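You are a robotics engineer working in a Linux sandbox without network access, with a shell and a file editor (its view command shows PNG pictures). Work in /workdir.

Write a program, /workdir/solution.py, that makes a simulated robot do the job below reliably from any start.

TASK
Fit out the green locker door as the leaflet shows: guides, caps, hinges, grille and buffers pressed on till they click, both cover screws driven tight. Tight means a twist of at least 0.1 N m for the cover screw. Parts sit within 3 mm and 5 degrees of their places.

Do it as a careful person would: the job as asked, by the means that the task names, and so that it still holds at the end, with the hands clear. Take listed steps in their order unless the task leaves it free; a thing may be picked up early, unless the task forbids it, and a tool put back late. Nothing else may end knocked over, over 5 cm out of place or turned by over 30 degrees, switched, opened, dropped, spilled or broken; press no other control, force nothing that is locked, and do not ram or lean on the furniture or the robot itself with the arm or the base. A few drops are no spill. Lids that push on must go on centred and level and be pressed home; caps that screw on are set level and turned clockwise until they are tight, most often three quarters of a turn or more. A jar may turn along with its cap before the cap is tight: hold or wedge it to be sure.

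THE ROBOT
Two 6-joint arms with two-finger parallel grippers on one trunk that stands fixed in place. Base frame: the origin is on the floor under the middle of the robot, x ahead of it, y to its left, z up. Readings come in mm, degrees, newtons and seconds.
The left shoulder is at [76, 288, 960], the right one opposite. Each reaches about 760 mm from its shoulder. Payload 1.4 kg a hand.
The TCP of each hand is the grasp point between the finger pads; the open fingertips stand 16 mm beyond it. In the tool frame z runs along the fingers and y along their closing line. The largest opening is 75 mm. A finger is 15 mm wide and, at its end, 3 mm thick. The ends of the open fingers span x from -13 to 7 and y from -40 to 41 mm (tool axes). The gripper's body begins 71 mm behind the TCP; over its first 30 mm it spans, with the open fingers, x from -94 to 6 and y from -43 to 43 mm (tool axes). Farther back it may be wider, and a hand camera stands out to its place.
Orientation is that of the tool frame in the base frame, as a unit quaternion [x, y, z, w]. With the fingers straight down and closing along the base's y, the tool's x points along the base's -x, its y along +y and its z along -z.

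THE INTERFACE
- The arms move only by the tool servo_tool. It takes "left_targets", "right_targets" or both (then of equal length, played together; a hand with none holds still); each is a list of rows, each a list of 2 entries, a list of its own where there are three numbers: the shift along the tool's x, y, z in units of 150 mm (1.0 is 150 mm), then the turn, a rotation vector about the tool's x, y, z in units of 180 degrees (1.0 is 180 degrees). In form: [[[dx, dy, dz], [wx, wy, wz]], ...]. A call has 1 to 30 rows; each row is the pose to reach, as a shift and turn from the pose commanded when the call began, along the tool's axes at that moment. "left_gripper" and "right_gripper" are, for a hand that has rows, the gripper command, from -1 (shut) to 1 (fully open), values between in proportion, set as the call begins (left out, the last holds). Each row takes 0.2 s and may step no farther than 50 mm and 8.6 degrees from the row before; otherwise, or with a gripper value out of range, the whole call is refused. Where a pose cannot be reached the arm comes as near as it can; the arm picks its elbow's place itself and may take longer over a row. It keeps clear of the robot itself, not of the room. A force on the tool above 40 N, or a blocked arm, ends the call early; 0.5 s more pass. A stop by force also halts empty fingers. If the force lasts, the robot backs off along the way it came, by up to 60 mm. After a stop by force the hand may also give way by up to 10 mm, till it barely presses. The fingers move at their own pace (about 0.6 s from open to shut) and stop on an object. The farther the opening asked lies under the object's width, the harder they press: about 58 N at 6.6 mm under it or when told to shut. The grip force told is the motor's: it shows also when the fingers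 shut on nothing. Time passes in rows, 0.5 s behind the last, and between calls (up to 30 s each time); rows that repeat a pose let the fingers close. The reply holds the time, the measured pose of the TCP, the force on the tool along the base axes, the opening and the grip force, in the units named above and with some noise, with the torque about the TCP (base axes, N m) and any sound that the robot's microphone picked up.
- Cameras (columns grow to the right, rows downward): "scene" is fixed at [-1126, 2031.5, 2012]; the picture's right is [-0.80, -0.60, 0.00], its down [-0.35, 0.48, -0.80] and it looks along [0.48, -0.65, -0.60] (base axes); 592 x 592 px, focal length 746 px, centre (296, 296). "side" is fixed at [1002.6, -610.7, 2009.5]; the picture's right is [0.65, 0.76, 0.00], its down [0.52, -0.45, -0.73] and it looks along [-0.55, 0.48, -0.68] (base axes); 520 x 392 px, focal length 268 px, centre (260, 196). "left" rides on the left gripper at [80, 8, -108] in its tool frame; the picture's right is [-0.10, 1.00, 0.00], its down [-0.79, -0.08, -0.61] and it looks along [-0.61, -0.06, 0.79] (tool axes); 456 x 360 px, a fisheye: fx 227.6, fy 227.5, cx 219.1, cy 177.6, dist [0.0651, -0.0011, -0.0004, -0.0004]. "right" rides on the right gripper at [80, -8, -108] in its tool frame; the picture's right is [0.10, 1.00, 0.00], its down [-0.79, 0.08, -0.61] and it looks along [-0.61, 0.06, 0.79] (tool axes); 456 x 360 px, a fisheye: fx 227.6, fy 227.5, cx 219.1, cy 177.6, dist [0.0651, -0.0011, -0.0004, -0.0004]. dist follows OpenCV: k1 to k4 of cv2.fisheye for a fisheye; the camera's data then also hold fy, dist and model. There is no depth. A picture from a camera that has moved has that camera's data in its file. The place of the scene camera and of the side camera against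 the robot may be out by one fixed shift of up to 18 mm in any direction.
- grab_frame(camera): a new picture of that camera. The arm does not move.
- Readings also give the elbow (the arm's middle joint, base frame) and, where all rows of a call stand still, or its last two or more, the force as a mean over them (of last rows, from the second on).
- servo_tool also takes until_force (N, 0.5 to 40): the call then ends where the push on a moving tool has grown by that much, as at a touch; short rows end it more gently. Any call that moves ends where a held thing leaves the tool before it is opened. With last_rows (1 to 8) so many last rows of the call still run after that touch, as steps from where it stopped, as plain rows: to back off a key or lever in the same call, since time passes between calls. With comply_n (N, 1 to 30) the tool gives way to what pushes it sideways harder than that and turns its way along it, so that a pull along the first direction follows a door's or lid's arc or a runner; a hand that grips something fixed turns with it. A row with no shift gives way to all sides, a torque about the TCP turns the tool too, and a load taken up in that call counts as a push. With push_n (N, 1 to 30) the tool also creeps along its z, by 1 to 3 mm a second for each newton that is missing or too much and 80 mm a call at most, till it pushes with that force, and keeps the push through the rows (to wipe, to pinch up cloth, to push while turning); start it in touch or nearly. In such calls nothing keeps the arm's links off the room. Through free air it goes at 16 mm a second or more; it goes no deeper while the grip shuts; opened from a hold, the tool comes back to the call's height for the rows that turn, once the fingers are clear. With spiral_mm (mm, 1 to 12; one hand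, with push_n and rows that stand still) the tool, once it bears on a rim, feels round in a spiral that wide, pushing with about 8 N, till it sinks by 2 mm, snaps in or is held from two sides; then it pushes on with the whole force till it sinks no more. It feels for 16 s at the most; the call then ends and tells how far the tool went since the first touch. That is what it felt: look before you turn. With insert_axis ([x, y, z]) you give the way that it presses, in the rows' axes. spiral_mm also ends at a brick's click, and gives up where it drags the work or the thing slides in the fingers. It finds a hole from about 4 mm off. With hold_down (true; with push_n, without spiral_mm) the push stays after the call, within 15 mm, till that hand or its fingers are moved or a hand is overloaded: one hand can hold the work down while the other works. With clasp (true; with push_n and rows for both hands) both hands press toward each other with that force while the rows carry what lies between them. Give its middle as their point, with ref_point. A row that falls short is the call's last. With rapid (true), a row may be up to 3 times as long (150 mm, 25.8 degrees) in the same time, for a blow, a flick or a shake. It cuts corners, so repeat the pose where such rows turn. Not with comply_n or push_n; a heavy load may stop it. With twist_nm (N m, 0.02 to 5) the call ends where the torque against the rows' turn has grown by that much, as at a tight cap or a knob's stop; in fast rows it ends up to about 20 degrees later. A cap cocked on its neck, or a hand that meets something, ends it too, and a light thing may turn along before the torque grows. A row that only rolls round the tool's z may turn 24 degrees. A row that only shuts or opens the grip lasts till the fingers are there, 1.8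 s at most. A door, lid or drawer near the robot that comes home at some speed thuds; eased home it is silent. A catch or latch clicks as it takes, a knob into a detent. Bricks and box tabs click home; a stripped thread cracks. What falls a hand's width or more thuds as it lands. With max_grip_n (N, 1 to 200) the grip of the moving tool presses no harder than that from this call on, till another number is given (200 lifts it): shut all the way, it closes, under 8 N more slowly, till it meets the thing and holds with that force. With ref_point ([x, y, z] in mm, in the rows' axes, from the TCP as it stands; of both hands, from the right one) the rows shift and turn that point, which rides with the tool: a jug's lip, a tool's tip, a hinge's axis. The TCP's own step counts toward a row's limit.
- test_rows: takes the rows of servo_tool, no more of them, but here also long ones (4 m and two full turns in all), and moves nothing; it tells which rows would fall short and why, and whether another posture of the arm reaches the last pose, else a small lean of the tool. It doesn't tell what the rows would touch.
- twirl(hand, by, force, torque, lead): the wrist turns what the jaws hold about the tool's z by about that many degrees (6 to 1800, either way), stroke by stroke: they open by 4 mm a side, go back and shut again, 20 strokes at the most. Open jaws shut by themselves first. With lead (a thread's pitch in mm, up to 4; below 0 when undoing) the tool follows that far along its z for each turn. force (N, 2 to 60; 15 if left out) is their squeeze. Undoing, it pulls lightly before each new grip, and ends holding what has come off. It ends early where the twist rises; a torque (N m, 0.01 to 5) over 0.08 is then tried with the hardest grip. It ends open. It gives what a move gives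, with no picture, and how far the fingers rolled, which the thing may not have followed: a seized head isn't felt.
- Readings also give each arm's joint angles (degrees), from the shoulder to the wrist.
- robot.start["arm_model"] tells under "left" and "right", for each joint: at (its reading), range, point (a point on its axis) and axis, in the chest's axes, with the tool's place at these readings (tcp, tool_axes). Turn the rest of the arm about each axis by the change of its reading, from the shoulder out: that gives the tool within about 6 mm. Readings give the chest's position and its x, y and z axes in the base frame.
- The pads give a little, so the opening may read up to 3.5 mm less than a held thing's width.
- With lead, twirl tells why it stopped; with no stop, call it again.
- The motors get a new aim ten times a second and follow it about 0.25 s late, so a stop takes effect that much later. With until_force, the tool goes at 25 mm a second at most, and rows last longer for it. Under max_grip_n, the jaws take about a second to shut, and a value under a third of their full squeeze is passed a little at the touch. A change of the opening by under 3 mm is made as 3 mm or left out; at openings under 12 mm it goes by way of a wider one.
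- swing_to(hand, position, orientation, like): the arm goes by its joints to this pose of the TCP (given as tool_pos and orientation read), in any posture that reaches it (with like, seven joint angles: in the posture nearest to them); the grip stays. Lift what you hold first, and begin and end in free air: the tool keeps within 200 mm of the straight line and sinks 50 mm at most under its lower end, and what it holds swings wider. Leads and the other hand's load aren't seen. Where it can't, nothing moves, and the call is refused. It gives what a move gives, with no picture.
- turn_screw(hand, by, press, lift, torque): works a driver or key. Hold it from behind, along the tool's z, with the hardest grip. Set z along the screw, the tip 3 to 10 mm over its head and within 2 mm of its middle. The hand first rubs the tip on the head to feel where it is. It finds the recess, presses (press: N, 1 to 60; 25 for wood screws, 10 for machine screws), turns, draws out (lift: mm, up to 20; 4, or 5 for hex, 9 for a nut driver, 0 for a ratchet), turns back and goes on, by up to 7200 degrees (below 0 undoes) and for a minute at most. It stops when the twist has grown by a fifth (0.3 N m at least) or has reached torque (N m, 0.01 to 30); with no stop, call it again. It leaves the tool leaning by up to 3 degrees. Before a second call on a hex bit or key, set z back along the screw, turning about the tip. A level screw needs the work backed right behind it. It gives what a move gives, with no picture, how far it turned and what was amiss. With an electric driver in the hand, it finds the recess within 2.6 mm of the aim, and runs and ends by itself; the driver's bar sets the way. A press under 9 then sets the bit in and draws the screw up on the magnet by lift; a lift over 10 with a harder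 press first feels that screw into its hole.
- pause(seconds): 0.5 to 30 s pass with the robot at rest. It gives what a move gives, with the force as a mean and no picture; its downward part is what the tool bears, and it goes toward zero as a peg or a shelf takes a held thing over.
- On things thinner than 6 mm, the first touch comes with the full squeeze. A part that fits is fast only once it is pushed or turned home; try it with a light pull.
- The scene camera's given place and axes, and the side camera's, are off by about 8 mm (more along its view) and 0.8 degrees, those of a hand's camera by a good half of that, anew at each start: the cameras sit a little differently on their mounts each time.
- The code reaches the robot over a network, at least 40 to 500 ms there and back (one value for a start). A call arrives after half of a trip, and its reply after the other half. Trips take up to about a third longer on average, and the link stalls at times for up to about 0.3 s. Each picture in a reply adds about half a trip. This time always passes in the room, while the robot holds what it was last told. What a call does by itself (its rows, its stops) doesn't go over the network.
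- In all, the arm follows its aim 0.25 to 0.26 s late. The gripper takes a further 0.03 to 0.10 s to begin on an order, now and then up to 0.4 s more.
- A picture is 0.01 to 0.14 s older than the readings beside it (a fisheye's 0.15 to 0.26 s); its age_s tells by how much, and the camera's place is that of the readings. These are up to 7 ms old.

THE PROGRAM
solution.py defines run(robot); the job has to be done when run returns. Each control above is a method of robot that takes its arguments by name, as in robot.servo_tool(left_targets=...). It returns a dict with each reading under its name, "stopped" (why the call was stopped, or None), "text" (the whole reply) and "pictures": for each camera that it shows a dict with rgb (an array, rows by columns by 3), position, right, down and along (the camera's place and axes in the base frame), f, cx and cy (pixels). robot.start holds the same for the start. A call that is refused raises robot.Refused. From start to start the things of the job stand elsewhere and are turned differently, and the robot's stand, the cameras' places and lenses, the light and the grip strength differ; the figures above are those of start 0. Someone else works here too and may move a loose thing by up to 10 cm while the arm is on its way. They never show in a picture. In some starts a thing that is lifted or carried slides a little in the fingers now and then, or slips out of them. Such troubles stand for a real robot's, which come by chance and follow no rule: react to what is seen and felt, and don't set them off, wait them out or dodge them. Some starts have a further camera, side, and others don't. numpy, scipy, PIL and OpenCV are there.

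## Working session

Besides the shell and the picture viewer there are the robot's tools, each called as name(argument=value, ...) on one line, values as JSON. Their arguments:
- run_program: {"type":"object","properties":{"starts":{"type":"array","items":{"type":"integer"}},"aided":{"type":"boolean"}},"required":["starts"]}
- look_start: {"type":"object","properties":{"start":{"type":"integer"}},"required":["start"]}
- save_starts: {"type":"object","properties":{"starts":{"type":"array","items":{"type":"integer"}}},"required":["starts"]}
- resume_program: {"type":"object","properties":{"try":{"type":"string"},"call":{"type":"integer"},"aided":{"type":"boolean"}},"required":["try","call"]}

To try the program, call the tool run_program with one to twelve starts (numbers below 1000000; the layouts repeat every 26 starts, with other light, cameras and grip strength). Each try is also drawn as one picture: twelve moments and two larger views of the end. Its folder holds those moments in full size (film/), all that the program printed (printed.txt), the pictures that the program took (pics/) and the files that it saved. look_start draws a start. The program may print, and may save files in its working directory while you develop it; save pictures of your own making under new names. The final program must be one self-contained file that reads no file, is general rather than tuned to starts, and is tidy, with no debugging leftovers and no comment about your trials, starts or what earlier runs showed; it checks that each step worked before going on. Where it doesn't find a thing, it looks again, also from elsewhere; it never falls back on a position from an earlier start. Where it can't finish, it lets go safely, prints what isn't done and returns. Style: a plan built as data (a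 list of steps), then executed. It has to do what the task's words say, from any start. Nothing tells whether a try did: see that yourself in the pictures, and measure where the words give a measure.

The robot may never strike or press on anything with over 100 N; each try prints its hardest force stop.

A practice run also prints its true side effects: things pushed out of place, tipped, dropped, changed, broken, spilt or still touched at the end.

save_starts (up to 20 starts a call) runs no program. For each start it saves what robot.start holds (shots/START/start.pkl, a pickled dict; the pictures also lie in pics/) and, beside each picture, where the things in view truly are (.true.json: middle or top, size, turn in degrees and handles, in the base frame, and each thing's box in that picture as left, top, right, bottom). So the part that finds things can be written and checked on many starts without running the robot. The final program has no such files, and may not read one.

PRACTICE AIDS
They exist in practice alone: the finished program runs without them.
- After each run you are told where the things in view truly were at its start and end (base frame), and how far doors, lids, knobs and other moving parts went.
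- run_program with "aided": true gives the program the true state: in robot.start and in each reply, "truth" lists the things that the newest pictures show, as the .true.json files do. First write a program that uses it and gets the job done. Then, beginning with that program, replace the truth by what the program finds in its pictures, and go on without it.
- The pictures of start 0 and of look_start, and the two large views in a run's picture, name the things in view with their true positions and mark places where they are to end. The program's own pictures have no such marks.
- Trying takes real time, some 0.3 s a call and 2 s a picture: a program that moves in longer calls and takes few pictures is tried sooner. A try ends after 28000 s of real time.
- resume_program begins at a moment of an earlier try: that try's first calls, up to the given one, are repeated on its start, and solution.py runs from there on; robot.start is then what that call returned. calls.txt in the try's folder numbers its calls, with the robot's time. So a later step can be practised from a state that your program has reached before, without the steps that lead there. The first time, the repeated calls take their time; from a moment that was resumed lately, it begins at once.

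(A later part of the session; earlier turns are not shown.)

```bash
cd /workdir; cat src/66_routes.py dev/pl.py dev/dbg.py dev/build.py dev/sv.py dev/fp.py solution.py dev/t.sh dev/last.sh
```

```text
# ---------------------------------------------------------------- grips and routes

PADS = [(0, 2, 0), (0, 7, 0.05), (0, 10.5, 0.15), (0, 13, 0.35), (3.5, 13, 0.45), (-3, 13, 0.45)]
ROLL = 5
RELEASE = 3.5
TIP_POINTS = GRIPPERS["left"][1].solids[0].edge_points(5) * (1, 1.15, 1) + 2 * Z
SHANK_POINTS = np.concatenate([solid.edge_points(12) for solid in GRIPPERS["left"][1].solids[1:3]])
BODY_POINTS = np.concatenate([box((-94, 6), span(45), (-101, -68.5)).edge_points(16),
                              box((74, 96), span(19), (-126, -104)).edge_points(10)])


def finger_points(points, *gaps):
    """Points of one finger, on both fingers at these openings."""
    return np.concatenate([(points + Y * np.asarray(gap)[..., None, None] / 2) * (1, side, 1) for gap in gaps for side in BOTH], -2)


class Grips:
    """The ways to hold a kind of part, as poses of the tool in its frame. The pinch lies at one of several places on the pads."""

    def __init__(self, kind):
        rolls = np.array([frame(turn=Y * angle) for angle in range(0, 360, ROLL)])
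        poses, self.pinches, self.costs = [], [], []
        for (index, (centre, axis, width, cost)), side, (x, z, pad_cost) in itertools.product(enumerate(kind.pinches), BOTH, PADS):
            poses.append(frame(centre, turn_onto(Y, side * axis)) @ rolls @ frame((-x, 0, -z)))
            fingers = carry(poses[-1], finger_points(np.r_[TIP_POINTS, SHANK_POINTS], width + 1.5))
            room = np.minimum(kind.model.distance(fingers).min(1), kind.model.distance(carry(poses[-1], BODY_POINTS)).min(1) - 3)
            self.pinches += [index] * len(rolls)
            self.costs += list(np.where(room > 0, cost + pad_cost, np.inf))
        self.poses, self.pinches, self.costs = np.concatenate(poses), np.array(self.pinches), np.array(self.costs)
        self.centres, self.axes, self.widths = (np.array(values, float)[self.pinches] for values in list(zip(*kind.pinches))[:3])


grips_of = functools.cache(Grips)


class Room:
    """The space that some bodies on the furniture leave for a hand."""

    def __init__(self, bodies):
        self.exact = copy.deepcopy(GROUND)
        for body in bodies:
            self.exact.add(*body)
        self.close, self.tight, self.loose = (self.exact.grown(margin) for margin in (1, 2, 5))

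    def for_tips(self, tools, *gaps, reliefs=None):
        """How far the fingertips could sink from these poses, with a narrow and with a wide berth."""
        tips = carry(tools, finger_points(TIP_POINTS, *gaps).astype(np.float32))
        return [relief.clearance(tips) for relief in reliefs or (self.tight, self.loose)]

    def for_rest(self, tools, gap):
        """How far the rest of the hand could sink."""
        return np.minimum(*(self.loose.clearance(carry(tools, points.astype(np.float32)))
                            for points in (finger_points(SHANK_POINTS, gap), BODY_POINTS)))

    def cost(self, tools, width):
        opened = min(width + 2 * RELEASE, WIDEST)
        (tips, berth), rest = self.for_tips(tools, width, opened), self.for_rest(tools, opened)
        cost = 0.6 * ramp(tips, 3, -0.5) ** 2 + 0.3 * (berth < -1) + 0.6 * ramp(rest, 12, 2) ** 2
        return np.where((tips > -0.5) & (rest > 2), cost, np.inf)

    def free_spots(self, width, count):
        """Places on the board or the door with this much bare ground around them, the roomiest first."""
        grid = level_grid(BOARD.low, BOARD.high, 4, 0)
        heights = self.tight.at(grid)
        bare = (cv2.morphologyEx(heights, cv2.MORPH_GRADIENT, np.ones((3, 3))) < 0.5) & (heights > -1) & (heights < FLOOR + 0.2)
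        room = cv2.distanceTransform(np.pad(bare, 1).astype(np.uint8), cv2.DIST_L2, 5)[1:-1, 1:-1] * 4 + 4
        spots = []
        while len(spots) < count and room.max() > width:
            spots.append(grid[np.unravel_index(room.argmax(), room.shape)])
            room[np.linalg.norm(grid - spots[-1], axis=-1) < 65] = 0
        return spots


def ramp(values, start, end):
    return np.clip((values - start) / (end - start), 0, 1)


def reach_cost(arm, tools):
    """How awkward it is for the arm to come down on these poses."""
    above = tools.copy()
    above[:, 2, 3] += 30
    margin = np.minimum(arm.reach(tools)[1], arm.reach(above)[1] + 0.5)
    wrist = carry(inverse(arm.base), tools[:, :3] @ [-44, 0, -166, 1])
    cost = 0.6 * ramp(margin, 12, 1.5) ** 2 + 0.6 * ramp(wrist[:, 0], 240, 190)
    return np.where((margin > 1.5) & (wrist[:, 0] > 190), cost, np.inf)


@dataclass
class Holds:
    """Ways to have a part in a hand at some places: which place, which arm and grip, the tool's pose and the cost."""
    places: np.ndarray
    holds: np.ndarray
    tools: np.ndarray
    costs: np.ndarray

    @staticmethod
    def joined(many):
        return Holds(*map(np.concatenate, zip(*(vars(each).values() for each in many))))

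    def only(self, chosen):
        return Holds(*(values[chosen] for values in vars(self).values()))


def cheapest(keys, costs, size):
    best = np.full(size, np.inf)
    np.minimum.at(best, keys, costs)
    return best


def holds_at(kind, poses, arms, room, slant):
    """The holds of a part at these poses, with the closing line no steeper than the slant."""
    grips, poses = grips_of(kind), np.reshape(poses, (-1, 1, 4, 4))
    if kind.symmetry is ROUND:
        spins = np.arctan2(poses[:, 0, 2, 1], poses[:, 0, 2, 0]) + np.pi / 2
        poses = poses @ np.reshape([frame(turn=Z * np.degrees(spin)) for spin in spins], poses.shape)
    poses = (poses @ np.array(kind.symmetry)).reshape(-1, 4, 4).astype(np.float32)
    upward, slopes = (poses[:, 2, :3] @ grips.poses[:, :3, k].T.astype(np.float32) for k in (2, 1))
    needed = (np.arange(len(poses)) % len(kind.symmetry) == 0)[:, None] | (grips.axes[:, 2] == 0)
    rows, picks = np.nonzero((upward < -0.55) & (np.abs(slopes) < np.sin(np.radians(slant))) & np.isfinite(grips.costs) & needed)
    tools = poses[rows] @ grips.poses[picks].astype(np.float32)
    corners = carry(tools, np.array([(6.3, 0, 16.7), (-5.5, 0, 16.7), (96, 0, -104), (-94, 0, -68.5)], np.float32))
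    likely = np.flatnonzero(GROUND.clearance(corners) > -4)
    costs = np.full((len(arms), len(tools)), np.inf)
    costs[:, likely] = [reach_cost(arm, tools[likely]) for arm in arms]
    for width in np.unique(grips.widths):
        mine = np.flatnonzero(np.isfinite(costs).any(0) & (grips.widths[picks] == width))
        for some in np.array_split(mine, 1 + len(mine) // 500):
            costs[:, some] += room.cost(tools[some], width)
    costs += grips.costs[picks] + 0.25 * (upward[rows, picks] + 1) + 1.5 * np.abs(slopes[rows, picks])
    hands, chosen = np.nonzero(np.isfinite(costs))
    return Holds(rows[chosen] // len(kind.symmetry), hands * len(grips.poses) + picks[chosen], tools[chosen], costs[hands, chosen])


class Routes:
    """The cheapest ways to bring a part from any hold to one of its goals, with put-downs on the way where they help."""

    LEG = 1.2

    def __init__(self, kind, goals, arms, room):
        self.kind, self.arms, self.room, self.grips = kind, arms, room, grips_of(kind)
        self.size = len(arms) * len(self.grips.poses)
        self.goals, self.stops = [pose for pose, _ in goals], None
        self.ends = holds_at(kind, self.goals, arms, room, 45)
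        self.ends.costs += np.array([cost for _, cost in goals])[self.ends.places]
        self.to_go = cheapest(self.ends.holds, self.ends.costs, self.size)

    def allow_stops(self):
        kind, poses, steadiness = self.kind, [], []
        for spot in self.room.free_spots(min(kind.model.radius, np.median(kind.model.high - kind.model.low) / 2 + 12), 18):
            for rest, steady in kind.rests:
                for pose in kind.headings(rest, 15) if steady > 10 else ():
                    pose = shifted(pose, spot + Z * self.room.exact.at(spot))
                    points = carry(pose, kind.filling[::7])
                    if np.ptp(self.room.loose.at(points)) < 0.5 and np.ptp(self.room.exact.at(points)) < 0.5:
                        poses.append(pose)
                        steadiness.append(steady)
        picks = holds_at(kind, poses, self.arms, self.room, 12)
        steady, rolls, drops = np.array(steadiness)[picks.places], 360 // ROLL, []
        for tilt in range(-3, 4):
            drop = picks.only(steady * 0.5 > abs(tilt) * ROLL * (1 + (steady < 15)))
            drop.holds += (drop.holds + tilt) % rolls - drop.holds % rolls
            drop.costs += self.LEG + (3 + 20 * abs(tilt)) / np.array(steadiness)[drop.places] * 0.5
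            drops.append(drop.only(np.isfinite(self.grips.costs[drop.holds % len(self.grips.poses)])))
        self.stops, direct = Holds.joined(drops), self.to_go
        for _ in range(5):
            onward = cheapest(picks.places, picks.costs + self.to_go[picks.holds], len(poses))[self.stops.places]
            self.to_go = np.minimum(direct, cheapest(self.stops.holds, self.stops.costs + onward, self.size))
        self.stops.costs += onward

    def best_pick(self, pose, shunned=0.0):
        """The cost of the best route from this pose, its first hold and the tool's pose for that."""
        picks = holds_at(self.kind, [pose], self.arms, self.room, 35)
        if not len(picks.costs):
            return np.inf, None, None
        if self.stops is None and (picks.costs + (self.to_go + shunned)[picks.holds]).min() > self.LEG + 0.8:
            self.allow_stops()
        costs = picks.costs + (self.to_go + shunned)[picks.holds]
        return costs.min(), picks.holds[costs.argmin()], picks.tools[costs.argmin()].astype(float)

    def best_place(self, hold):
        """Where a part in this hold goes next: its pose, and the number of the goal, or None for a put-down."""
        offers = [(each.costs[k], each, k) for each in (self.ends, self.stops) if each is not None
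                  for k in np.flatnonzero(each.holds == hold)]
        cost, each, k = min(offers, key=first, default=(np.inf, None, None))
        if np.isinf(cost):
            return None, None
        pose = each.tools[k] @ inverse(self.grips.poses[hold % len(self.grips.poses)])
        return frame(pose[:3, 3], rotvec(pose)), each.places[k] if each is self.ends else None


def on_pads(points, inset):
    """Which points, in the tool's frame, lie between the pads by at least the inset."""
    x, z = points[..., 0], points[..., 2]
    return (x < 6.3 - inset) & (z < 16 - inset) & (z > -12) & (x - z > -21.5 + 1.4 * inset)


def rough_grips(part, arms, room):
    """Grips that need not fit a part's faces, for getting it out of a tight place: cost, arm, tool's pose and opening."""
    kind = part.kind
    points = carry(part.pose, kind.filling[np.random.default_rng(0).permutation(len(kind.filling))[:900]]).astype(np.float32)
    found = []
    for heading in range(0, 360, 12):
        ahead, leans = rot(heading * Z)[:, 0], np.array(list(itertools.product(range(-40, 53, 6), range(-28, 29, 7))))
        turns = np.array([frame(turn=rot(heading * Z) @ rot(roll * X) @ leaning(0, pitch)) for pitch, roll in leans], np.float32)
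        for along in np.linspace(-1, 1, 7) * min(0.7 * kind.model.radius, 14):
            tools, middle = turns.copy(), part.centre + along * ahead
            near = points[np.abs((points - middle) @ ahead) < 9]
            if len(near) < 20:
                continue
            tools[:, :3, 3] = middle - tools[:, :3, :3] @ (0, 0, 12)
            across = (near - tools[:, None, :3, 3]) @ tools[:, :3, 1:2]
            tools[:, :3, 3] += tools[:, :3, 1] * (across.max(1) + across.min(1)) / 2
            gaps = np.ptp(across, axis=1)[:, 0] + 6
            sinks = np.minimum(room.for_tips(tools, gaps - 8, gaps, reliefs=[room.close])[0] - 0.8, room.for_rest(tools, gaps) - 2)
            tools[:, 2, 3] -= np.minimum(sinks, 3)
            reaches = np.array([reach_cost(arm, tools) for arm in arms])
            for k in np.flatnonzero(np.isfinite(reaches).any(0) & (gaps < WIDEST)):
                local = carry(inverse(tools[k]), points)
                held, around = local[on_pads(local, 1)], local[on_pads(local, -2.5)]
                if len(held) < 15:
                    continue
                sides = [held[side * held[:, 1] > (side * held[:, 1]).max() - 0.7] for side in BOTH]
                line = sides[0].mean(0) - sides[1].mean(0)
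                wedge = max((side * around[:, 1]).max() - (side * held[:, 1]).max() for side in BOTH)
                spare = gaps[k] / 2 - np.abs(around[:, 1]).max()
                cost = (angle_between(line, Y) / 25) ** 2 + (wedge / 1.3) ** 2 + 8 / np.sqrt(len(held)) + abs(leans[k, 1]) / 50 + abs(along) / 30
                if spare > 1.5 and line[1] > 3:
                    found.append((cost + reaches[:, k].min(), arms[reaches[:, k].argmin()], tools[k].astype(float), gaps[k]))
    found = sorted(found, key=first)[:150]
    return sorted(((cost + 0.5 * sum(tips < 0 for tips in room.for_tips(tool, gap, gap + 3)), arm, tool, gap)
                   for cost, arm, tool, gap in found), key=first)
from sv import *
import sys,time
def desc(arms,R,hold,tool):
    G=len(R.grips.poses);g=hold%G
    return '%s p%d pad%d pitch%d sl%d'%(arms[hold//G].hand[0],R.grips.pinches[g],g//72%6,np.degrees(np.arctan2(tool[2,0]*-1,-tool[2,2])),np.degrees(np.arcsin(tool[2,1])))
for s in sys.argv[1:]:
    A,V,T=load(s);P=[Part(KINDS[n],p) for n,p,_,_ in pickle.load(open(f'/tmp/fp{s}.pkl','rb'))]
    E=[Evidence(v,FURNITURE) for v in V if not setattr(v.arm,'cast',np.array([0,-.06,4.8],np.float32))];P.append(find_leaflet(E));del E
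    print('==',s,inverse(A[0].base)[:3,3].round());legs=0
    for st in PLAN:
        t=time.time();best=None
        for p in [p for p in P if p.kind.name==st.name and not p.fitted]:
            R=Routes(p.kind,st.goals(),A,Room([q.body for q in P if q is not p]));b=R.best_pick(p.pose)
            if best is None or b[0]<best[0][0]: best=b,p,R
        if best is None: print(st.name,'absent');continue
        (c,hold,tool),p,R=best;out=[]
        for k in range(6):
            if np.isinf(c): out.append('NO ROUTE seat%.1f at %s'%(R.ends.costs.min(initial=99),p.centre.round()));t1=time.time();g=rough_grips(p,A,R.room);out.append('rough %.0fs '%(time.time()-t1)+(' '.join('%.1f p%d r%d gap%d'%(c,np.degrees(np.arcsin(-T[2,0])),np.degrees(np.arcsin(T[2,1])),gap) for c,a,T,gap in g[:1])));break
            out.append(desc(A,R,hold,tool));pose,goal=R.best_place(hold);legs+=1
            out[-1]+='>%d'%np.degrees(np.arctan2(-(pose@R.grips.poses[hold%len(R.grips.poses)])[2,0],-(pose@R.grips.poses[hold%len(R.grips.poses)])[2,2]))
            if goal is not None: out[-1]+=' goal%d'%goal;break
            out[-1]+=' @%d,%d'%tuple(pose[:2,3]);_,hold,tool=R.best_pick(rested(p.kind,pose));c=c if np.isfinite(_) else _
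        print('%-11s %.1f %.0fs'%(st.name,c,time.time()-t),' | '.join(out),flush=True)
        p.pose,p.fitted=st.seat,True
    print('legs',legs)
import numpy as np,time
np.set_printoptions(precision=1,suppress=True,linewidth=200)
LOG=None;T0=time.time()
SKIP=('left_','right_','chest','head','time_s','left joints','right joints')
def log(*a,**k):
    global LOG
    if LOG is None: LOG=open('trace.txt','w')
    print(*a,file=LOG,flush=True,**k)
def extra(r): return ' | '.join(l for l in r['text'].split('\n') if l and not l.startswith(SKIP+('stop',)))
def trace(arm,rows,options):
    r=arm.reply;h=arm.hand
    log('%6.1f'%r['time_s'],h[0],len(rows),{k.split('_',1)[1] if k.startswith(h) else k:np.round(v,2).tolist() for k,v in options.items() if k!='insert_axis'},arm.pose[:3,3],'F',arm.force,'Mz',r[h+'_ft_torque'][2],'gap',arm.gap,r[h+'_grip_force'],(r['stopped'] or '')[:110],extra(r))
import glob,sys,re
def build(final=False):
    text=''.join(open(f).read() for f in sorted(glob.glob('/workdir/src/[0-9]*.py')))
    if final: text=''.join(l for l in text.splitlines(True) if '#DBG' not in l)
    return text
if __name__=='__main__':
    open('/workdir/dev/lib.py','w').write(build())
    if 'dbg' in sys.argv: open('/workdir/solution.py','w').write(build())
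    if 'final' in sys.argv: open('/workdir/solution.py','w').write(build(True))
from lib import *
import pickle,glob,dbg
dbg.LOG=open('/dev/stdout','w')
RUNS=sorted(glob.glob('/workdir/runs/02[12]_*'))
def load(d):
    if not d.startswith('/'): d=[r for r in sorted(glob.glob('/workdir/runs/*')) if r.endswith('start'+d) and glob.glob(r+'/survey.pkl')][-1] if d.isdigit() else '/workdir/runs/'+d
    A,V,T=pickle.load(open(d+'/survey.pkl','rb'))
    for v in V: v.images={1:v.images[1].astype(np.float32)};v.__dict__.pop('blind',None)
    rods=sorted([t['centre'] for t in T if 'latch rod' in t['name']],key=lambda c:c[1])
    kit=np.array([np.round((rods[0][0]-5-35)/50)*50+35,np.round((rods[0][1]-345-30)/50)*50+30,752])
    U={}
    for t in T: U[(t['name'],tuple(np.round(t['centre'])))]=t
    return A,V,[(t['name'],np.array(t['centre'])-kit,t['yaw'],t['tilt']) for t in U.values()]
def ortho(V,z,cell=1.5):
    g=np.moveaxis(np.mgrid[300:-320:-cell,560:-560:-cell],0,-1);P=np.dstack([g,np.full(g.shape[:2],z)])
    best=np.zeros(g.shape[:2]);im=np.zeros(g.shape[:2]+(3,),np.float32)
    for v in V:
        px=v.project(P).astype(np.float32);ok=cv2.remap((~v.blind).astype(np.float32),px,None,0)
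        d=P-v.camera[:3,3];w=ok*np.abs(d[...,2])/np.linalg.norm(d,axis=-1)**3
        s=w>best;im[s]=cv2.remap(v.image(1),px,None,cv2.INTER_CUBIC)[s];best=np.maximum(best,w)
    return np.clip(im,0,255).astype(np.uint8)[:,:,::-1].copy()
def crops(V,c,r=40,n=4,size=260):
    out=[]
    for v in sorted(V,key=lambda v:np.linalg.norm(v.camera[:3,3]-c)):
        p=v.project(np.array(c,float));
        if not(5<p[0]<450 and 5<p[1]<270) or v.blind[int(p[1]),int(p[0])]: continue
        h=r*228/np.linalg.norm(v.camera[:3,3]-c);s=size/2/h
        M=np.array([[-s,0,size/2+s*p[0]],[0,-s,size/2+s*p[1]]])
        out.append(np.clip(cv2.warpAffine(v.image(1),M,(size,size),flags=cv2.INTER_CUBIC),0,255).astype(np.uint8)[:,:,::-1].copy())
        if len(out)==n: break
    while len(out)<n: out.append(np.zeros((size,size,3),np.uint8))
    return out
NAMES=['leaflet','screwdriver','lock case','barrel','follower','dead bolt','lock cover','grille','stiffener']+2*['rod guide','latch rod','cover screw','hinge','push cap','buffer']
from shape import overlay
def sheet(V,parts,out,n=2,size=150):
    from mont import mont
    ims=[]
    for p in parts:
        if p.kind.name in('leaflet',): continue
        W=sorted([v for v in V if v.sees(p.centre[None])[0]],key=lambda v:np.linalg.norm(v.camera[:3,3]-p.centre))[:n]
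        for v in W:
            eye=inverse(v.camera);c=v.project(p.centre);h=max(16,p.kind.model.radius*1.2*228/np.linalg.norm(v.camera[:3,3]-p.centre))
            im=overlay(v.lens,v.image(1),[(m,eye@T) for m,T in [p.body]+FURNITURE],(c-h,c+h),max(1,int(round(size/2/h))),[0],gamma=1)
            ims.append(cv2.resize(im,(size,size)))
        ims+=[np.zeros((size,size,3),np.uint8)]*(n-len(W))
    mont(ims,out,10,1)
from sv import *
import sys,time,os
for s in sys.argv[1:]:
    A,V,T=load(s)
    for a in A: a.cast=np.array([0,-.06,4.8],np.float32)
    dbg.LOG=open(f'/tmp/fp{s}.log','w')
    t=time.time();E=[Evidence(v,FURNITURE) for v in V];L=find_leaflet(E);[e.add(L.body) for e in E];dbg.log('leaflet',L.pose[:3,3],rotvec(L.pose));P=find_parts(E,NAMES[1:]);dt=time.time()-t
    pickle.dump([(p.kind.name,p.pose,p.score,p.merit) for p in P],open(f'/tmp/fp{s}.pkl','wb'))
    miss=list(NAMES[1:]);[miss.remove(p.kind.name) for p in P]
    msg=[]
    for t in T:
        c=[p for p in P if p.kind.name.split()[-1] in t[0].split()[-1]]
        if not c: continue
        p=min(c,key=lambda p:np.linalg.norm(p.centre-t[1]));m=carry(p.pose,p.kind.model.middle)
        d=np.linalg.norm(m-t[1]);tilt=angle_between(p.pose[:3,2],Z)
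        if d>4 or abs(tilt-t[3])>12: msg.append('%s true %s tilt %d got %s tilt %d m%.2f'%(p.kind.name,t[1],t[3],m.round(),tilt,p.merit))
    print(s,'%.0fs'%dt,'missing',miss,'loose',[p.kind.name for p in P if not p.level],'minmerit %.2f'%min(p.merit for p in P),*msg,sep=' | ',flush=True)
    sheet(V,P,f'../v/fp{s}.png')
import sys,pickle; sys.path.insert(0,'/workdir/dev')
from lib import *
def run(robot):
    b=Bench(robot);V=[];b.park(b.arms[1])
    for a in b.arms:
        V+=b.survey(a);b.park(a)
    for a in b.arms: a.robot=None;a.lens.tables={}
    for v in V: v.images={1:v.images[1].astype(np.uint8)}
    pickle.dump((b.arms,V,b.truth+robot.start['truth']),open('survey.pkl','wb'))
R=$(sh /workdir/dev/last.sh $1); sed -n '/^#/,$p' $R/trace.txt | grep -v -e '  look' -e ' {} .*[0-9]  *$' -e ' aim ' | cut -c1-${W:-300}
ls -d /workdir/runs/* | tail -${1:-1} | head -1
```

```bash
cd /workdir; cat dev/exp.py; ls runs; cat runs/019*/printed.txt | head -30; ls runs/019*; ls v | tail -30
```

```text
from lib import *
import pickle,dbg
from dbg import log
from shape import overlay
class Ex:
    def __init__(s,robot,kit=None):
        s.robot=robot;s.arms={h:Arm(robot,h) for h in HANDS};s.parts={};s.n=0;s.views=[]
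        if kit is None:
            st=[t for t in robot.start['truth'] if t['name']=='door stiffener'][0]['centre'];kit=(st[0]+162,st[1],752)
        s.kit=np.array(kit,float)
        for a in s.arms.values(): a.base=frame(-s.kit)
    def bodies(s,but=()): return [(p.model,p.pose) for p in s.parts.values() if p not in but and all(a.load is None or a.load[0] is not p for a in s.arms.values())]
    def held(s,v): return [(v.arm.load[0].model,v.pose@v.arm.load[1])] if v.arm.load else []
    def look(s,a,scales=(2,2,1,1),learn=True):
        r=s.robot.grab_frame(camera=a.hand);s.truth=r.get('truth',[]);v=View(a,r['pictures'][a.hand]);s.views.append(v)
        if scales:
            g=v.pose;I,ok=fit_view(v,[(DOOR,np.eye(4)),(BOARD,np.eye(4))],s.bodies()+s.held(v),a.uncertainty(),scales)
            if learn: a.learn(v.pose,I)
            log('   look',offset(v.pose,g),'ok %.2f'%ok)
        return v
    def show(s,v,name='',win=((70,20),(380,230)),zoom=3):
        eye=inverse(v.camera);B=[(DOOR,np.eye(4)),(BOARD,np.eye(4))]+s.bodies()+s.held(v)+gripper_bodies(v.arm.hand,v.pose,v.gap)
        s.n+=1;cv2.imwrite('o%02d%s.png'%(s.n,name),overlay(v.lens,v.image(1),[(m,eye@T) for m,T in B],win,zoom))
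    def park(s,a): a.swing(solve(a.hand,frame((230,SIDE[a.hand]*430,980),leaning(0,0)))[0])
    def travel(s,a,T,z=90,**kw):
        p=a.pose
        if p[2,3]<z-5: a.glide(shifted(p,(z-p[2,3])*Z),100,still=0)
        up=shifted(T,max(0,z-T[2,3])*Z);assert a.reach(up)[1]>0,('reach',up[:3,3],a.reach(up))
        a.swing(a.joints_for(up),**kw)
        if T[2,3]<z: a.glide(T,80)
    def calibrate(s,a):
        sd=SIDE[a.hand];V=[]
        for k,(p,yaw,pitch) in enumerate((((-110,60,140),-30,5),((-130,0,110),-80,10),((-70,130,100),20,20),((-120,120,90),-30,-10),((-20,200,90),-70,30))):
            T=frame(np.array(p)*[1,sd,1],leaning(sd*yaw,pitch))
            while a.reach(T)[1]<3: T=shifted(T,unit((carry(a.base,shoulder(a.hand))-T[:3,3])*[1,1,0])*10)
            a.swing(a.joints_for(T),opening=(75,30,50,10,75)[k],still=3)
            v=s.look(a,None);V.append(v)
            if k==0: fit_mount(a,V)
            if k==3: fit_mount(a,V)
            g=v.pose;I,ok=fit_view(v,[(DOOR,np.eye(4)),(BOARD,np.eye(4))],[],a.uncertainty()*2,(8,8,8,4,4,4,2,2,1,1) if k<2 else (4,4,2,2,1,1));a.learn(v.pose,I)
            log('   cal',offset(v.pose,g),'ok %.2f'%ok)
    def load6(s):
        O=pickle.load(open('/workdir/dev/scene6.pkl','rb'))[1]
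        K=dict(case='lock case',rod='latch rod',cover='lock cover',cap='push cap',driver='screwdriver',guide='rod guide',bolt='dead bolt',screw='cover screw')
        for k,T in O.items():
            n=k.rstrip('12')
            if n not in('door','board','guide2'): s.parts[k]=Part(K.get(n,n),shifted(T,-s.kit))
    def scene(s,but=()): return [(DOOR,np.eye(4)),(BOARD,np.eye(4))]+s.bodies(but)
    def refit(s,p,views,prior=(3,3,1,2,2,4),scales=(2,2,1,1)):
        g=p.pose;p.pose,I=fit_body(p.model,g,views,lambda v:s.scene([p])+s.held(v),np.array(prior,float),scales);log('   fit',p.kind,p.pose[:3,3],offset(p.pose,g))
    def inhand(s,a,v,prior=(2,2,2,3,3,3)):
        p,H=a.load;g=v.pose@H;T,I=fit_body(p.model,g,[v],lambda v:s.scene([p]),np.array(prior,float),(2,2,1,1));a.load=(p,inverse(v.pose)@T);log('   inhand',offset(T,g),np.sqrt(np.diag(np.linalg.inv(I+np.diag(np.array(prior,float)**-2)))))
    def aim(s,a,T,tol=.7,n=4,speed=30):
        for k in range(n):
            a.glide(T,speed);o=offset(a.pose,T)
            if np.hypot(*o[:2])<tol and abs(o[2])<1.5: break
        log('   aim',k,o)
    def pick(s,a,p,G,width,force=None,show=False):
        s.travel(a,shifted(p.pose@G,30*Z),opening=min(75,width+16));v=s.look(a);s.refit(p,[v],(2,2,.3,.3,.3,3))
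        s.aim(a,p.pose@G,1.0,2)
        a.wait(6,opening=0,**({'max_grip_n':force} if force else {}));H=inverse(a.pose)@p.pose
        a.load=(p,H);a.glide(shifted(a.pose,45*Z),40);v=s.look(a);s.inhand(a,v)
        if show: s.show(v,'held',((130,60),(330,240)))
    def hover(s,a,target,h):
        T=lambda:shifted(target,h*Z)@inverse(a.load[1])
        s.travel(a,shifted(T(),12*Z));v=s.look(a);s.inhand(a,v,(1,1,1,1.5,1.5,1.5));s.aim(a,T());log('   part',offset(a.pose@a.load[1],target))
    def push(s,a,target,n,rows=8,**kw):
        a.wait(rows,push_n=n,insert_axis=(a.pose[:3,:3].T@-Z).tolist(),**kw);log('   part',offset(a.pose@a.load[1],target))
    def release(s,a,target,show=True,by=7):
        p,H=a.load;p.pose=a.pose@H;a.wait(3,opening=min(75,a.gap+by));a.load=None;a.glide(shifted(a.pose,30*Z),40)
        v=s.look(a);p.pose=target;s.refit(p,[v],(2,2,2,2,2,4))
        if show: s.show(v,'done',((130,60),(330,240)))
def grip(x,y,z,yaw,pitch):
    "fingertips' lowest point at z"
    R=leaning(yaw,pitch);low=(np.array([[6.3,0,16],[-5.5,0,16]])@R.T)[:,2].min()
    return frame(np.array([x,y,z-low])-(R@[0,0,9])*[1,1,0],R)
class Ex2(Ex):
    def lower(s,a,T,h0,h1,span=40,step=1.5):
        n=int(np.ceil((h0-h1)/step));out=[]
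        for h in np.linspace(h0,h1,n+1)[:-1]:
            a.creep(shifted(T,h*Z),-Z*(h0-h1)/n,span);out.append(offset(a.pose,shifted(T,(h-(h0-h1)/n)*Z)))
        log('   lower',np.hypot(*np.array(out)[:,:2].T),out[-1])
    def hover(s,a,target,h,span=40):
        T=lambda:target@inverse(a.load[1])
        s.travel(a,shifted(T(),(h+14)*Z));v=s.look(a);s.inhand(a,v,(1,1,1,1.5,1.5,1.5));s.lower(a,T(),h+14,h+5,span);v=s.look(a);log('   seen',offset(a.pose@a.load[1],target));s.lower(a,T(),h+5,h,span,1.2)
    def relax(s,a): a.wait(5,push_n=1,insert_axis=(a.pose[:3,:3].T@-Z).tolist())
    def press(s,a,T,forces):
        s.travel(a,shifted(T,15*Z),opening=8);s.look(a);s.lower(a,T,15,4,step=3)
        for f in forces: a.wait(8,push_n=f,insert_axis=(a.pose[:3,:3].T@-Z).tolist())
        s.relax(a);a.glide(shifted(a.pose,40*Z))

    def true(s,word): return [(np.array(t['centre'])-s.kit,t['size'],t['yaw'],t['tilt']) for t in s.truth if word in t['name']]
    def dump(s): pickle.dump([(v.arm.hand,v.pose,v.gap,v.arm.mount,v.image(1).astype(np.uint8)) for v in s.views],open('views.pkl','wb'))
    def resume(s):
        pass
002_start1
004_start0
005_start0
006_start9
007_start0
007_start1
007_start2
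007_start3
007_start4
007_start5
008_start3
009_start1
009_start19
009_start3
009_start9
010_start9
011_start9
012_start3
013_start3
014_start3
015_start9
016_start9
017_start9
018_start9
019_start9
020_start26
020_start37
020_start47
020_start49
021_start26
021_start27
021_start29
021_start47
022_start33
022_start36
022_start38
022_start41
022_start45
022_start46
022_start48
022_start63
calls.txt
film
film.png
o01.png
o02.png
o03.png
o04.png
pics
printed.txt
solution.py
trace.txt
views.pkl
a.png
b.png
c.png
d.png
fp26.png
fp27.png
fp29.png
fp33.png
fp36.png
fp38.png
fp41.png
fp45.png
fp46.png
fp47.png
fp48.png
fp63.png
o.png
```

View /workdir/start0/pics/000_side.png

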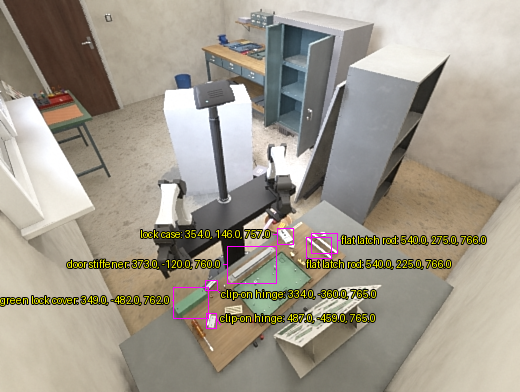

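```bash
cd /workdir; cat runs/019_start9/solution.py; tail -60 runs/019_start9/trace.txt | cut -c1-220; head -5 runs/019_start9/calls.txt; tail -3 runs/019_start9/calls.txt
```

```text
import sys,traceback; sys.path.insert(0,'/workdir/dev')
from exp import *
def run(robot):
    robot.start['pictures']={h:robot.grab_frame(camera=h)['pictures'][h] for h in HANDS}
    e=Ex2(robot,(485,-20,752));e.load6();P=e.parts;L,R=e.arms.values();a=R;F=FLOOR
    P['stiffener'].pose=frame((22,0,F));P['cap1'].pose=frame((22,-142,F+2));P['cover'].pose=frame((-55,0,F+.5));P['grille'].pose=frame((74,0,8));p=P['screw2'];p.pose=frame((-55,-68,28.4))
    a.glide(shifted(a.pose,60*Z));e.calibrate(R);log('# views')
    for pos,yaw,pitch in(((70,-20,50),90,30),((70,-30,50),25,30),((70,-40,60),-20,35),((50,-10,45),60,40)):
        e.travel(a,frame(pos,leaning(yaw,pitch)),opening=75);e.look(a);log(e.true('grille'))
    S=lambda yaw,z=38.5:grip(-55,-68,z,yaw,0)
    e.travel(a,shifted(S(100),15*Z),opening=20);v=e.look(a);e.refit(p,[v]);log(e.true('screw'));e.lower(a,S(100),15,0,step=3)
    for k in range(16):
        a.wait(6,opening=0,max_grip_n=20 if k<14 else 200)
        ok=a.follow([a.joints_for(S(100-150*s)) for s in eased(20)],twist_nm=0.15);log('stroke',k,ok,offset(a.pose,S(-50)))
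        a.wait(3,opening=20);v=e.look(a);e.refit(p,[v],(1,1,1,1,1,.1));log(e.true('screw')[:1],e.true('cover')[:1])
        if k%4==3: e.show(v,'',((170,90),(290,210)))
        y=np.degrees(np.arctan2(*(-a.pose[:3,0])[1::-1]));a.follow([a.joints_for(S(y+(100-y)*s)) for s in eased(20)]);a.creep(S(100));log('back',offset(a.pose,S(100))[:3])
    a.glide(shifted(a.pose,40*Z));e.dump()
 622.6 r 23 {'twist_nm': 0.15} [-53.3 -67.7  53.5] F [ 8.9  2.6 -0.1] Mz 0.07 gap 9.7 27.9  
stroke 10 True [ 1.7  0.3 -1.  -0.2 -0.3  0.1]
 624.1 r 3 {'gripper': -0.47} [-54.3 -67.3  54.1] F [ 5.   1.5 -2.6] Mz 0.07 gap 19.6 0.0  
   look [-1.6  0.6  0.4  0.1 -0.   0.2] ok 0.66
   fit cover screw [-53.  -66.5  28.8] [ 0.1  0.3 -0.   0.   0.  -0. ]
[(array([-170., -264.,    4.]), [11.0, 11.0, 18.0], 101.0, 78)] [(array([-46.,   0.,  20.]), [153.0, 56.0, 33.0], 81.0, 0)]
 630.0 r 23 {} [-56.  -67.6  53.9] F [ 5.8  3.7 -1.7] Mz -0.05 gap 19.6 0.1  
 631.0 r 1 {} [-55.5 -68.1  53.9] F [-0.2  0.1 -2.2] Mz -0.02 gap 19.6 0.0  
back [-0.5 -0.1 -0.6]
 633.3 r 6 {'max_grip_n': 20, 'gripper': -1.0} [-55.  -68.5  54.1] F [-0.4 -0.3 -0.5] Mz 0.01 gap 9.7 29.0  
 638.6 r 23 {'twist_nm': 0.15} [-53.5 -67.9  54. ] F [4.9 2.5 0.2] Mz 0.05 gap 9.7 29.0  
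stroke 11 True [ 1.5  0.1 -0.5 -0.  -0.5 -0.1]
 640.2 r 3 {'gripper': -0.47} [-54.1 -68.   54.8] F [ 0.4 -0.8 -1.7] Mz 0.01 gap 19.6 0.1  
   look [-1.   0.6  0.9  0.   0.   0.1] ok 0.62
   fit cover screw [-52.9 -65.6  28.6] [ 0.1  0.8 -0.2 -0.1  0.   0. ]
[(array([-170., -264.,    4.]), [11.0, 11.0, 18.0], 101.0, 78)] [(array([-46.,   0.,  20.]), [153.0, 56.0, 33.0], 81.0, 0)]
 646.1 r 23 {} [-55.8 -68.9  54.1] F [ 7.4  4.8 -2.1] Mz -0.06 gap 19.6 0.1  
 647.0 r 1 {} [-56.1 -67.6  54.2] F [-0.1 -0.1 -3.1] Mz -0.03 gap 19.6 0.1  
back [-1.1  0.4 -0.3]
 649.4 r 6 {'max_grip_n': 20, 'gripper': -1.0} [-55.3 -67.7  54.6] F [-6.8 -6.1  0. ] Mz 0.03 gap 9.7 28.7  
 654.7 r 23 {'twist_nm': 0.15} [-53.6 -68.   54.1] F [ 0.4 -1.2  0.1] Mz 0.08 gap 9.7 28.7  
stroke 12 True [ 1.4 -0.  -0.4  0.  -0.4 -0.2]
 656.3 r 3 {'gripper': -0.47} [-54.  -68.2  54.9] F [-0.9 -0.5 -2.6] Mz 0.03 gap 19.8 0.1  
   look [-0.9  0.4  0.6 -0.  -0.   0.1] ok 0.60
   fit cover screw [-52.6 -64.5  28.3] [ 0.3  1.2 -0.3 -0.2  0.   0. ]
[(array([-170., -264.,    4.]), [11.0, 11.0, 18.0], 101.0, 78)] [(array([-46.,   0.,  20.]), [153.0, 56.0, 33.0], 81.0, 0)]
 662.3 r 23 {} [-56.5 -69.4  53.5] F [-1.6 -1.8 -2. ] Mz -0.06 gap 19.8 0.1  
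 663.2 r 1 {} [-54.2 -67.   55.5] F [-3.4 -2.2 -1. ] Mz -0.04 gap 19.8 0.0  
back [0.8 1.  1. ]
 665.7 r 6 {'max_grip_n': 20, 'gripper': -1.0} [-55.2 -67.4  54.9] F [-1.7 -2.7  0.6] Mz -0.04 gap 9.4 29.3  
 673.5 r 23 {'twist_nm': 0.15} [-53.5 -68.5  54. ] F [5.8 2.3 0.3] Mz 0.06 gap 9.4 29.2  
stroke 13 True [ 1.5 -0.5 -0.5  0.1  0.  -0.2]
 675.0 r 3 {'gripper': -0.47} [-55.4 -69.4  53.8] F [ 8.   3.4 -2.4] Mz 0.08 gap 19.6 0.1  
   look [-0.9  0.7  0.1  0.1  0.1  0.1] ok 0.65
   fit cover screw [-52.  -64.3  28.5] [ 0.6  0.2  0.3 -0.   0.1  0. ]
[(array([-170., -264.,    4.]), [11.0, 11.0, 18.0], 101.0, 78)] [(array([-46.,   0.,  20.]), [153.0, 56.0, 33.0], 81.0, 0)]
 681.1 r 23 {} [-54.7 -67.6  54.1] F [ 8.   4.2 -2. ] Mz -0.07 gap 19.6 0.0  
 682.0 r 1 {} [-55.4 -68.2  54.2] F [ 6.9  5.3 -2.3] Mz -0.05 gap 19.6 0.1  
back [-0.4 -0.2 -0.3]
 684.1 r 6 {'max_grip_n': 200, 'gripper': -1.0} [-55.1 -68.   54.4] F [5.6 4.2 0.3] Mz -0.04 gap 9.2 51.1  
 690.1 r 23 {'twist_nm': 0.15} [-54.  -67.5  53.6] F [-6.1 -2.2  0.3] Mz -0.23 gap 8.5 51.7 stopped in row 13 (right hand): the torque grew by the amount asked; the commanded pose is now the measured on 
stroke 14 False [ 1.   0.5 -0.9 -0.1 -0.3 63.5]
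 692.3 r 3 {'gripper': -0.47} [-54.  -67.5  53.9] F [-0.5  0.5  0.7] Mz -0.01 gap 19.6 0.1  
   look [-0.9  0.3  0.4  0.1  0.   0.1] ok 0.62
   fit cover screw [-52.1 -64.4  28.4] [-0.1 -0.1 -0.1  0.   0.  -0. ]
[(array([-170., -264.,    4.]), [11.0, 11.0, 18.0], 101.0, 78)] [(array([-46.,   0.,  20.]), [153.0, 56.0, 33.0], 81.0, 0)]
 698.2 r 23 {} [-54.6 -72.9  53.1] F [ 6.6  5.  -1.4] Mz -0.04 gap 19.6 0.1  
 699.2 r 1 {} [-53.1 -67.5  55.3] F [-2.9 -2.5 -0.8] Mz 0.04 gap 19.6 0.0  
back [1.9 0.5 0.8]
 701.3 r 6 {'max_grip_n': 200, 'gripper': -1.0} [-53.9 -68.2  55.1] F [6.4 2.9 0.9] Mz -0.04 gap 9.0 50.9  
 702.6 r 23 {'twist_nm': 0.15} [-54.3 -68.7  54.9] F [5.3 4.6 2.7] Mz -0.14 gap 9.0 50.5 stopped in row 3 (right hand): the torque grew by the amount asked; the commanded pose is now the measured one 
stroke 15 False [  0.7  -0.7   0.4  -0.1   0.3 145.8]
 704.6 r 3 {'gripper': -0.47} [-54.1 -68.9  55. ] F [ 0.6 -0.3  1.1] Mz 0.0 gap 20.0 0.1  
   look [-0.2 -0.4  1.3 -0.1  0.1 -0. ] ok 0.64
   fit cover screw [-51.6 -64.1  28.6] [ 0.5  0.3  0.2  0.   0.1 -0. ]
[(array([-170., -264.,    4.]), [11.0, 11.0, 18.0], 101.0, 78)] [(array([-46.,   0.,  20.]), [153.0, 56.0, 33.0], 81.0, 0)]
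 710.6 r 23 {} [-54.9 -67.9  53.6] F [ 2.2 -0.5 -0.2] Mz -0.06 gap 20.0 0.1  
 711.5 r 1 {} [-54.9 -67.9  53.8] F [7.6 3.8 0.4] Mz 0.02 gap 20.0 0.3  
back [ 0.1  0.1 -0.7]
 713.6 r 7 {} [-57.3 -69.9  92.4] F [ 0.7  1.3 -3.3] Mz -0.06 gap 20.0 0.0  
1 3.1 s servo_tool
2 7.4 s servo_tool
3 7.6 s grab_frame
4 11.6 s servo_tool
5 11.8 s grab_frame
367 710.6 s servo_tool
368 711.5 s servo_tool
369 713.6 s servo_tool
```

```bash
cd /workdir; grep -h -e push_n -e '^#' -e part runs/017_start9/trace.txt runs/018_start9/trace.txt | cut -c1-330 | head -70
```

```text
# grille
# stiffener
  59.7 r 8 {'push_n': 5} [ 22.7 -31.5  39. ] F [7.9 4.2 8. ] gap 25.5 50.3  
   part [-0.9  0.1  9.6 -0.   3.6  0.4]
  71.1 r 8 {'push_n': 8, 'spiral_mm': 4} [ 26.9 -30.2  32.5] F [-4.7 -3.3  1.7] gap 25.5 51.4 stopped in row 8 (right hand): it sank and bears again, or is held from two sides; the commanded pose is now t the right tool went since the first touch: [1.5, 0.7, -7.1]
   part [ 2.9  0.2  1.9 -2.4  4.8 -0.2]
  72.8 r 5 {'push_n': 1} [ 26.8 -30.1  32.5] F [7.4 5.1 5.1] gap 25.5 51.3  
# cap1
 113.7 r 8 {'push_n': 6} [  20.3 -142.2   29.7] F [ 0.  -0.3  9.4] gap 15.0 50.7  
   part [1.2 0.6 0.6 0.3 0.2 0.1]
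 116.0 r 8 {'push_n': 12} [  19.9 -142.5   27.6] F [-3.  -0.2 14.1] gap 15.0 50.9  heard: snap
   part [ 0.7  0.3 -1.5  0.2  0.4  0.1]
 118.4 r 8 {'push_n': 18} [  19.4 -142.3   26.8] F [-0.8 -1.  21. ] gap 15.0 51.2  
   part [ 0.2  0.5 -2.3  0.2  0.5  0.1]
 120.7 r 8 {'push_n': 25} [  19.2 -142.4   25.8] F [-4.7 -1.7 26.4] gap 15.0 51.1  
   part [-0.   0.4 -3.3  0.1  0.6  0.1]
 122.4 r 5 {'push_n': 1} [  20.1 -142.1   28.9] F [-0.7 -0.3  2.4] gap 15.0 50.9  
# cover
 171.5 r 8 {'push_n': 5} [-55.4  -3.7  34.7] F [-5.7 -4.9  6.3] gap 55.7 51.3  
   part [-0.8 -0.6  0.7 -0.1  0.6 -0.1]
 173.2 r 5 {'push_n': 1} [-55.1  -3.7  34.6] F [-0.8 -0.9  3.7] gap 55.7 50.9  
# screw
# grille
 250.0 r 8 {'push_n': 3} [72.   0.4 32.8] F [-6.8 -4.1  5.7] gap 35.0 50.7  
   part [-0.   0.2  5.7  0.8 -0.1  0. ]
 251.7 r 5 {'push_n': 1} [72.1  0.2 32.6] F [-3.8 -1.2  3.8] gap 35.0 51.3  
 270.2 r 8 {'push_n': 8} [73.7 -1.4 38.4] F [-10.8  -6.3  10.3] gap 7.8 0.0  
 272.6 r 8 {'push_n': 14} [73.5 -1.5 37.4] F [ 0.5 -0.6 16.8] gap 7.8 0.1  
 274.9 r 8 {'push_n': 20} [73.4 -1.6 35.8] F [-11.8  -7.1  19.9] gap 7.8 0.1  
 276.6 r 5 {'push_n': 1} [74.  -1.3 39.2] F [6.5 3.8 2.8] gap 7.8 0.1  
# screw
 320.7 r 8 {'push_n': 2} [-128.4 -335.3   18. ] F [-3.2  0.7  4.7] gap 9.4 50.7  
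   part [ 0.6 -0.1 -0.4 -0.1 -1.   0.1]
 322.4 r 5 {'push_n': 1} [-128.4 -335.3   18. ] F [-3.6  0.1  4.6] gap 9.4 50.6  
 364.5 r 8 {'push_n': 3} [-57.9 -78.1  53.6] F [-0.1 -1.3  7.8] gap 9.4 50.8  
   part [-0.5 -0.2 -2.6  0.   0.2  1.6]
 366.2 r 5 {'push_n': 1} [-58.  -78.   53.5] F [-1.4 -0.3  2.8] gap 9.4 50.5  
```

```bash
cd /workdir; df -h /workdir | tail -1; du -sh runs; ls runs/022_start45/pics | head -12; ls runs/022_start45/pics | wc -l; head -8 runs/022_start45/calls.txt; grep -n "def overlay" -A22 dev/shape.py; cat dev/mont.py; cat runs/022_start45/printed.txt; ls -la --time-style=full-iso runs/022_start45 | head -20
```

```text
/dev/vda        252G  2.4G   79G   3% /
827M	runs
000_left.json
000_left.png
000_right.json
000_right.png
000_scene.json
000_scene.png
000_side.json
000_side.png
004_left.json
004_left.png
006_left.json
006_left.png
68
1 1.6 s servo_tool
2 6.2 s servo_tool
3 6.8 s grab_frame
4 10.4 s servo_tool
5 11.1 s grab_frame
6 14.4 s servo_tool
7 15.0 s grab_frame
8 22.2 s servo_tool
111:def overlay(lens,rgb,bodies,window=None,zoom=4,members=None,flip=True,gamma=.8):
112-    d=Drawing(lens,bodies,window,1,zoom)
113-    a,b=d.borders(range(len(bodies)) if members is None else members)
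114-    e=np.zeros(d.label.shape,bool);e[:,:-1]|=a>0;e[:-1]|=b>0
115-    r=RIM*zoom;e=e[r:-r,r:-r]
116-    (u,v),(w,h)=d.low,d.tiles*TILE
117-    im=cv2.resize((255*(rgb[v:v+h,u:u+w]/255.)**gamma).astype(np.uint8),None,fx=zoom,fy=zoom,interpolation=cv2.INTER_CUBIC)
118-    im[e]=(.4*im[e]+.6*np.array([255,0,255])).astype(np.uint8)
119-    im=im[:,:,::-1]
120-    return (im[::-1,::-1] if flip else im).copy()
121-def window(lens,model,T,m=8):
122-    p=lens.project(carry(T,model.outline));return p.min(0)-m,p.max(0)+m
import sys,cv2,numpy as np
def mont(files,out,cols=2,scale=1.0):
    ims=[cv2.imread(f) if isinstance(f,str) else f for f in files]
    ims=[cv2.resize(i,None,fx=scale,fy=scale,interpolation=cv2.INTER_CUBIC) for i in ims]
    h=max(i.shape[0] for i in ims);w=max(i.shape[1] for i in ims)
    rows=(len(ims)+cols-1)//cols
    M=np.zeros((rows*h,cols*w,3),np.uint8)
    for k,i in enumerate(ims):
        M[(k//cols)*h:(k//cols)*h+i.shape[0],(k%cols)*w:(k%cols)*w+i.shape[1]]=i
    cv2.imwrite(out,M)
if __name__=='__main__':
    mont(sys.argv[4:],sys.argv[1],int(sys.argv[2]),float(sys.argv[3]))
total 16568
drwxr-xr-x  4 agent agent     4096 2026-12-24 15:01:38.278531755 +0000 .
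drwxr-xr-x 43 agent agent     4096 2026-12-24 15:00:04.190528316 +0000 ..
-rw-r--r--  1 agent agent     1334 1970-01-01 00:00:00.000000000 +0000 calls.txt
drwxr-xr-x  2 agent agent     4096 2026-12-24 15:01:38.242531753 +0000 film
-rw-r--r--  1 agent agent  1045020 1970-01-01 00:00:00.000000000 +0000 film.png
drwxr-xr-x  2 agent agent     4096 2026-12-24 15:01:31.373908543 +0000 pics
-rw-r--r--  1 agent agent        0 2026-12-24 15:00:01.899014586 +0000 printed.txt
-rw-r--r--  1 agent agent      373 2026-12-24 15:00:01.540655138 +0000 solution.py
-rw-r--r--  1 agent agent 15883870 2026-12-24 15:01:32.650531549 +0000 survey.pkl
-rw-r--r--  1 agent agent     4856 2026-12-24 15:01:32.622531548 +0000 trace.txt
```

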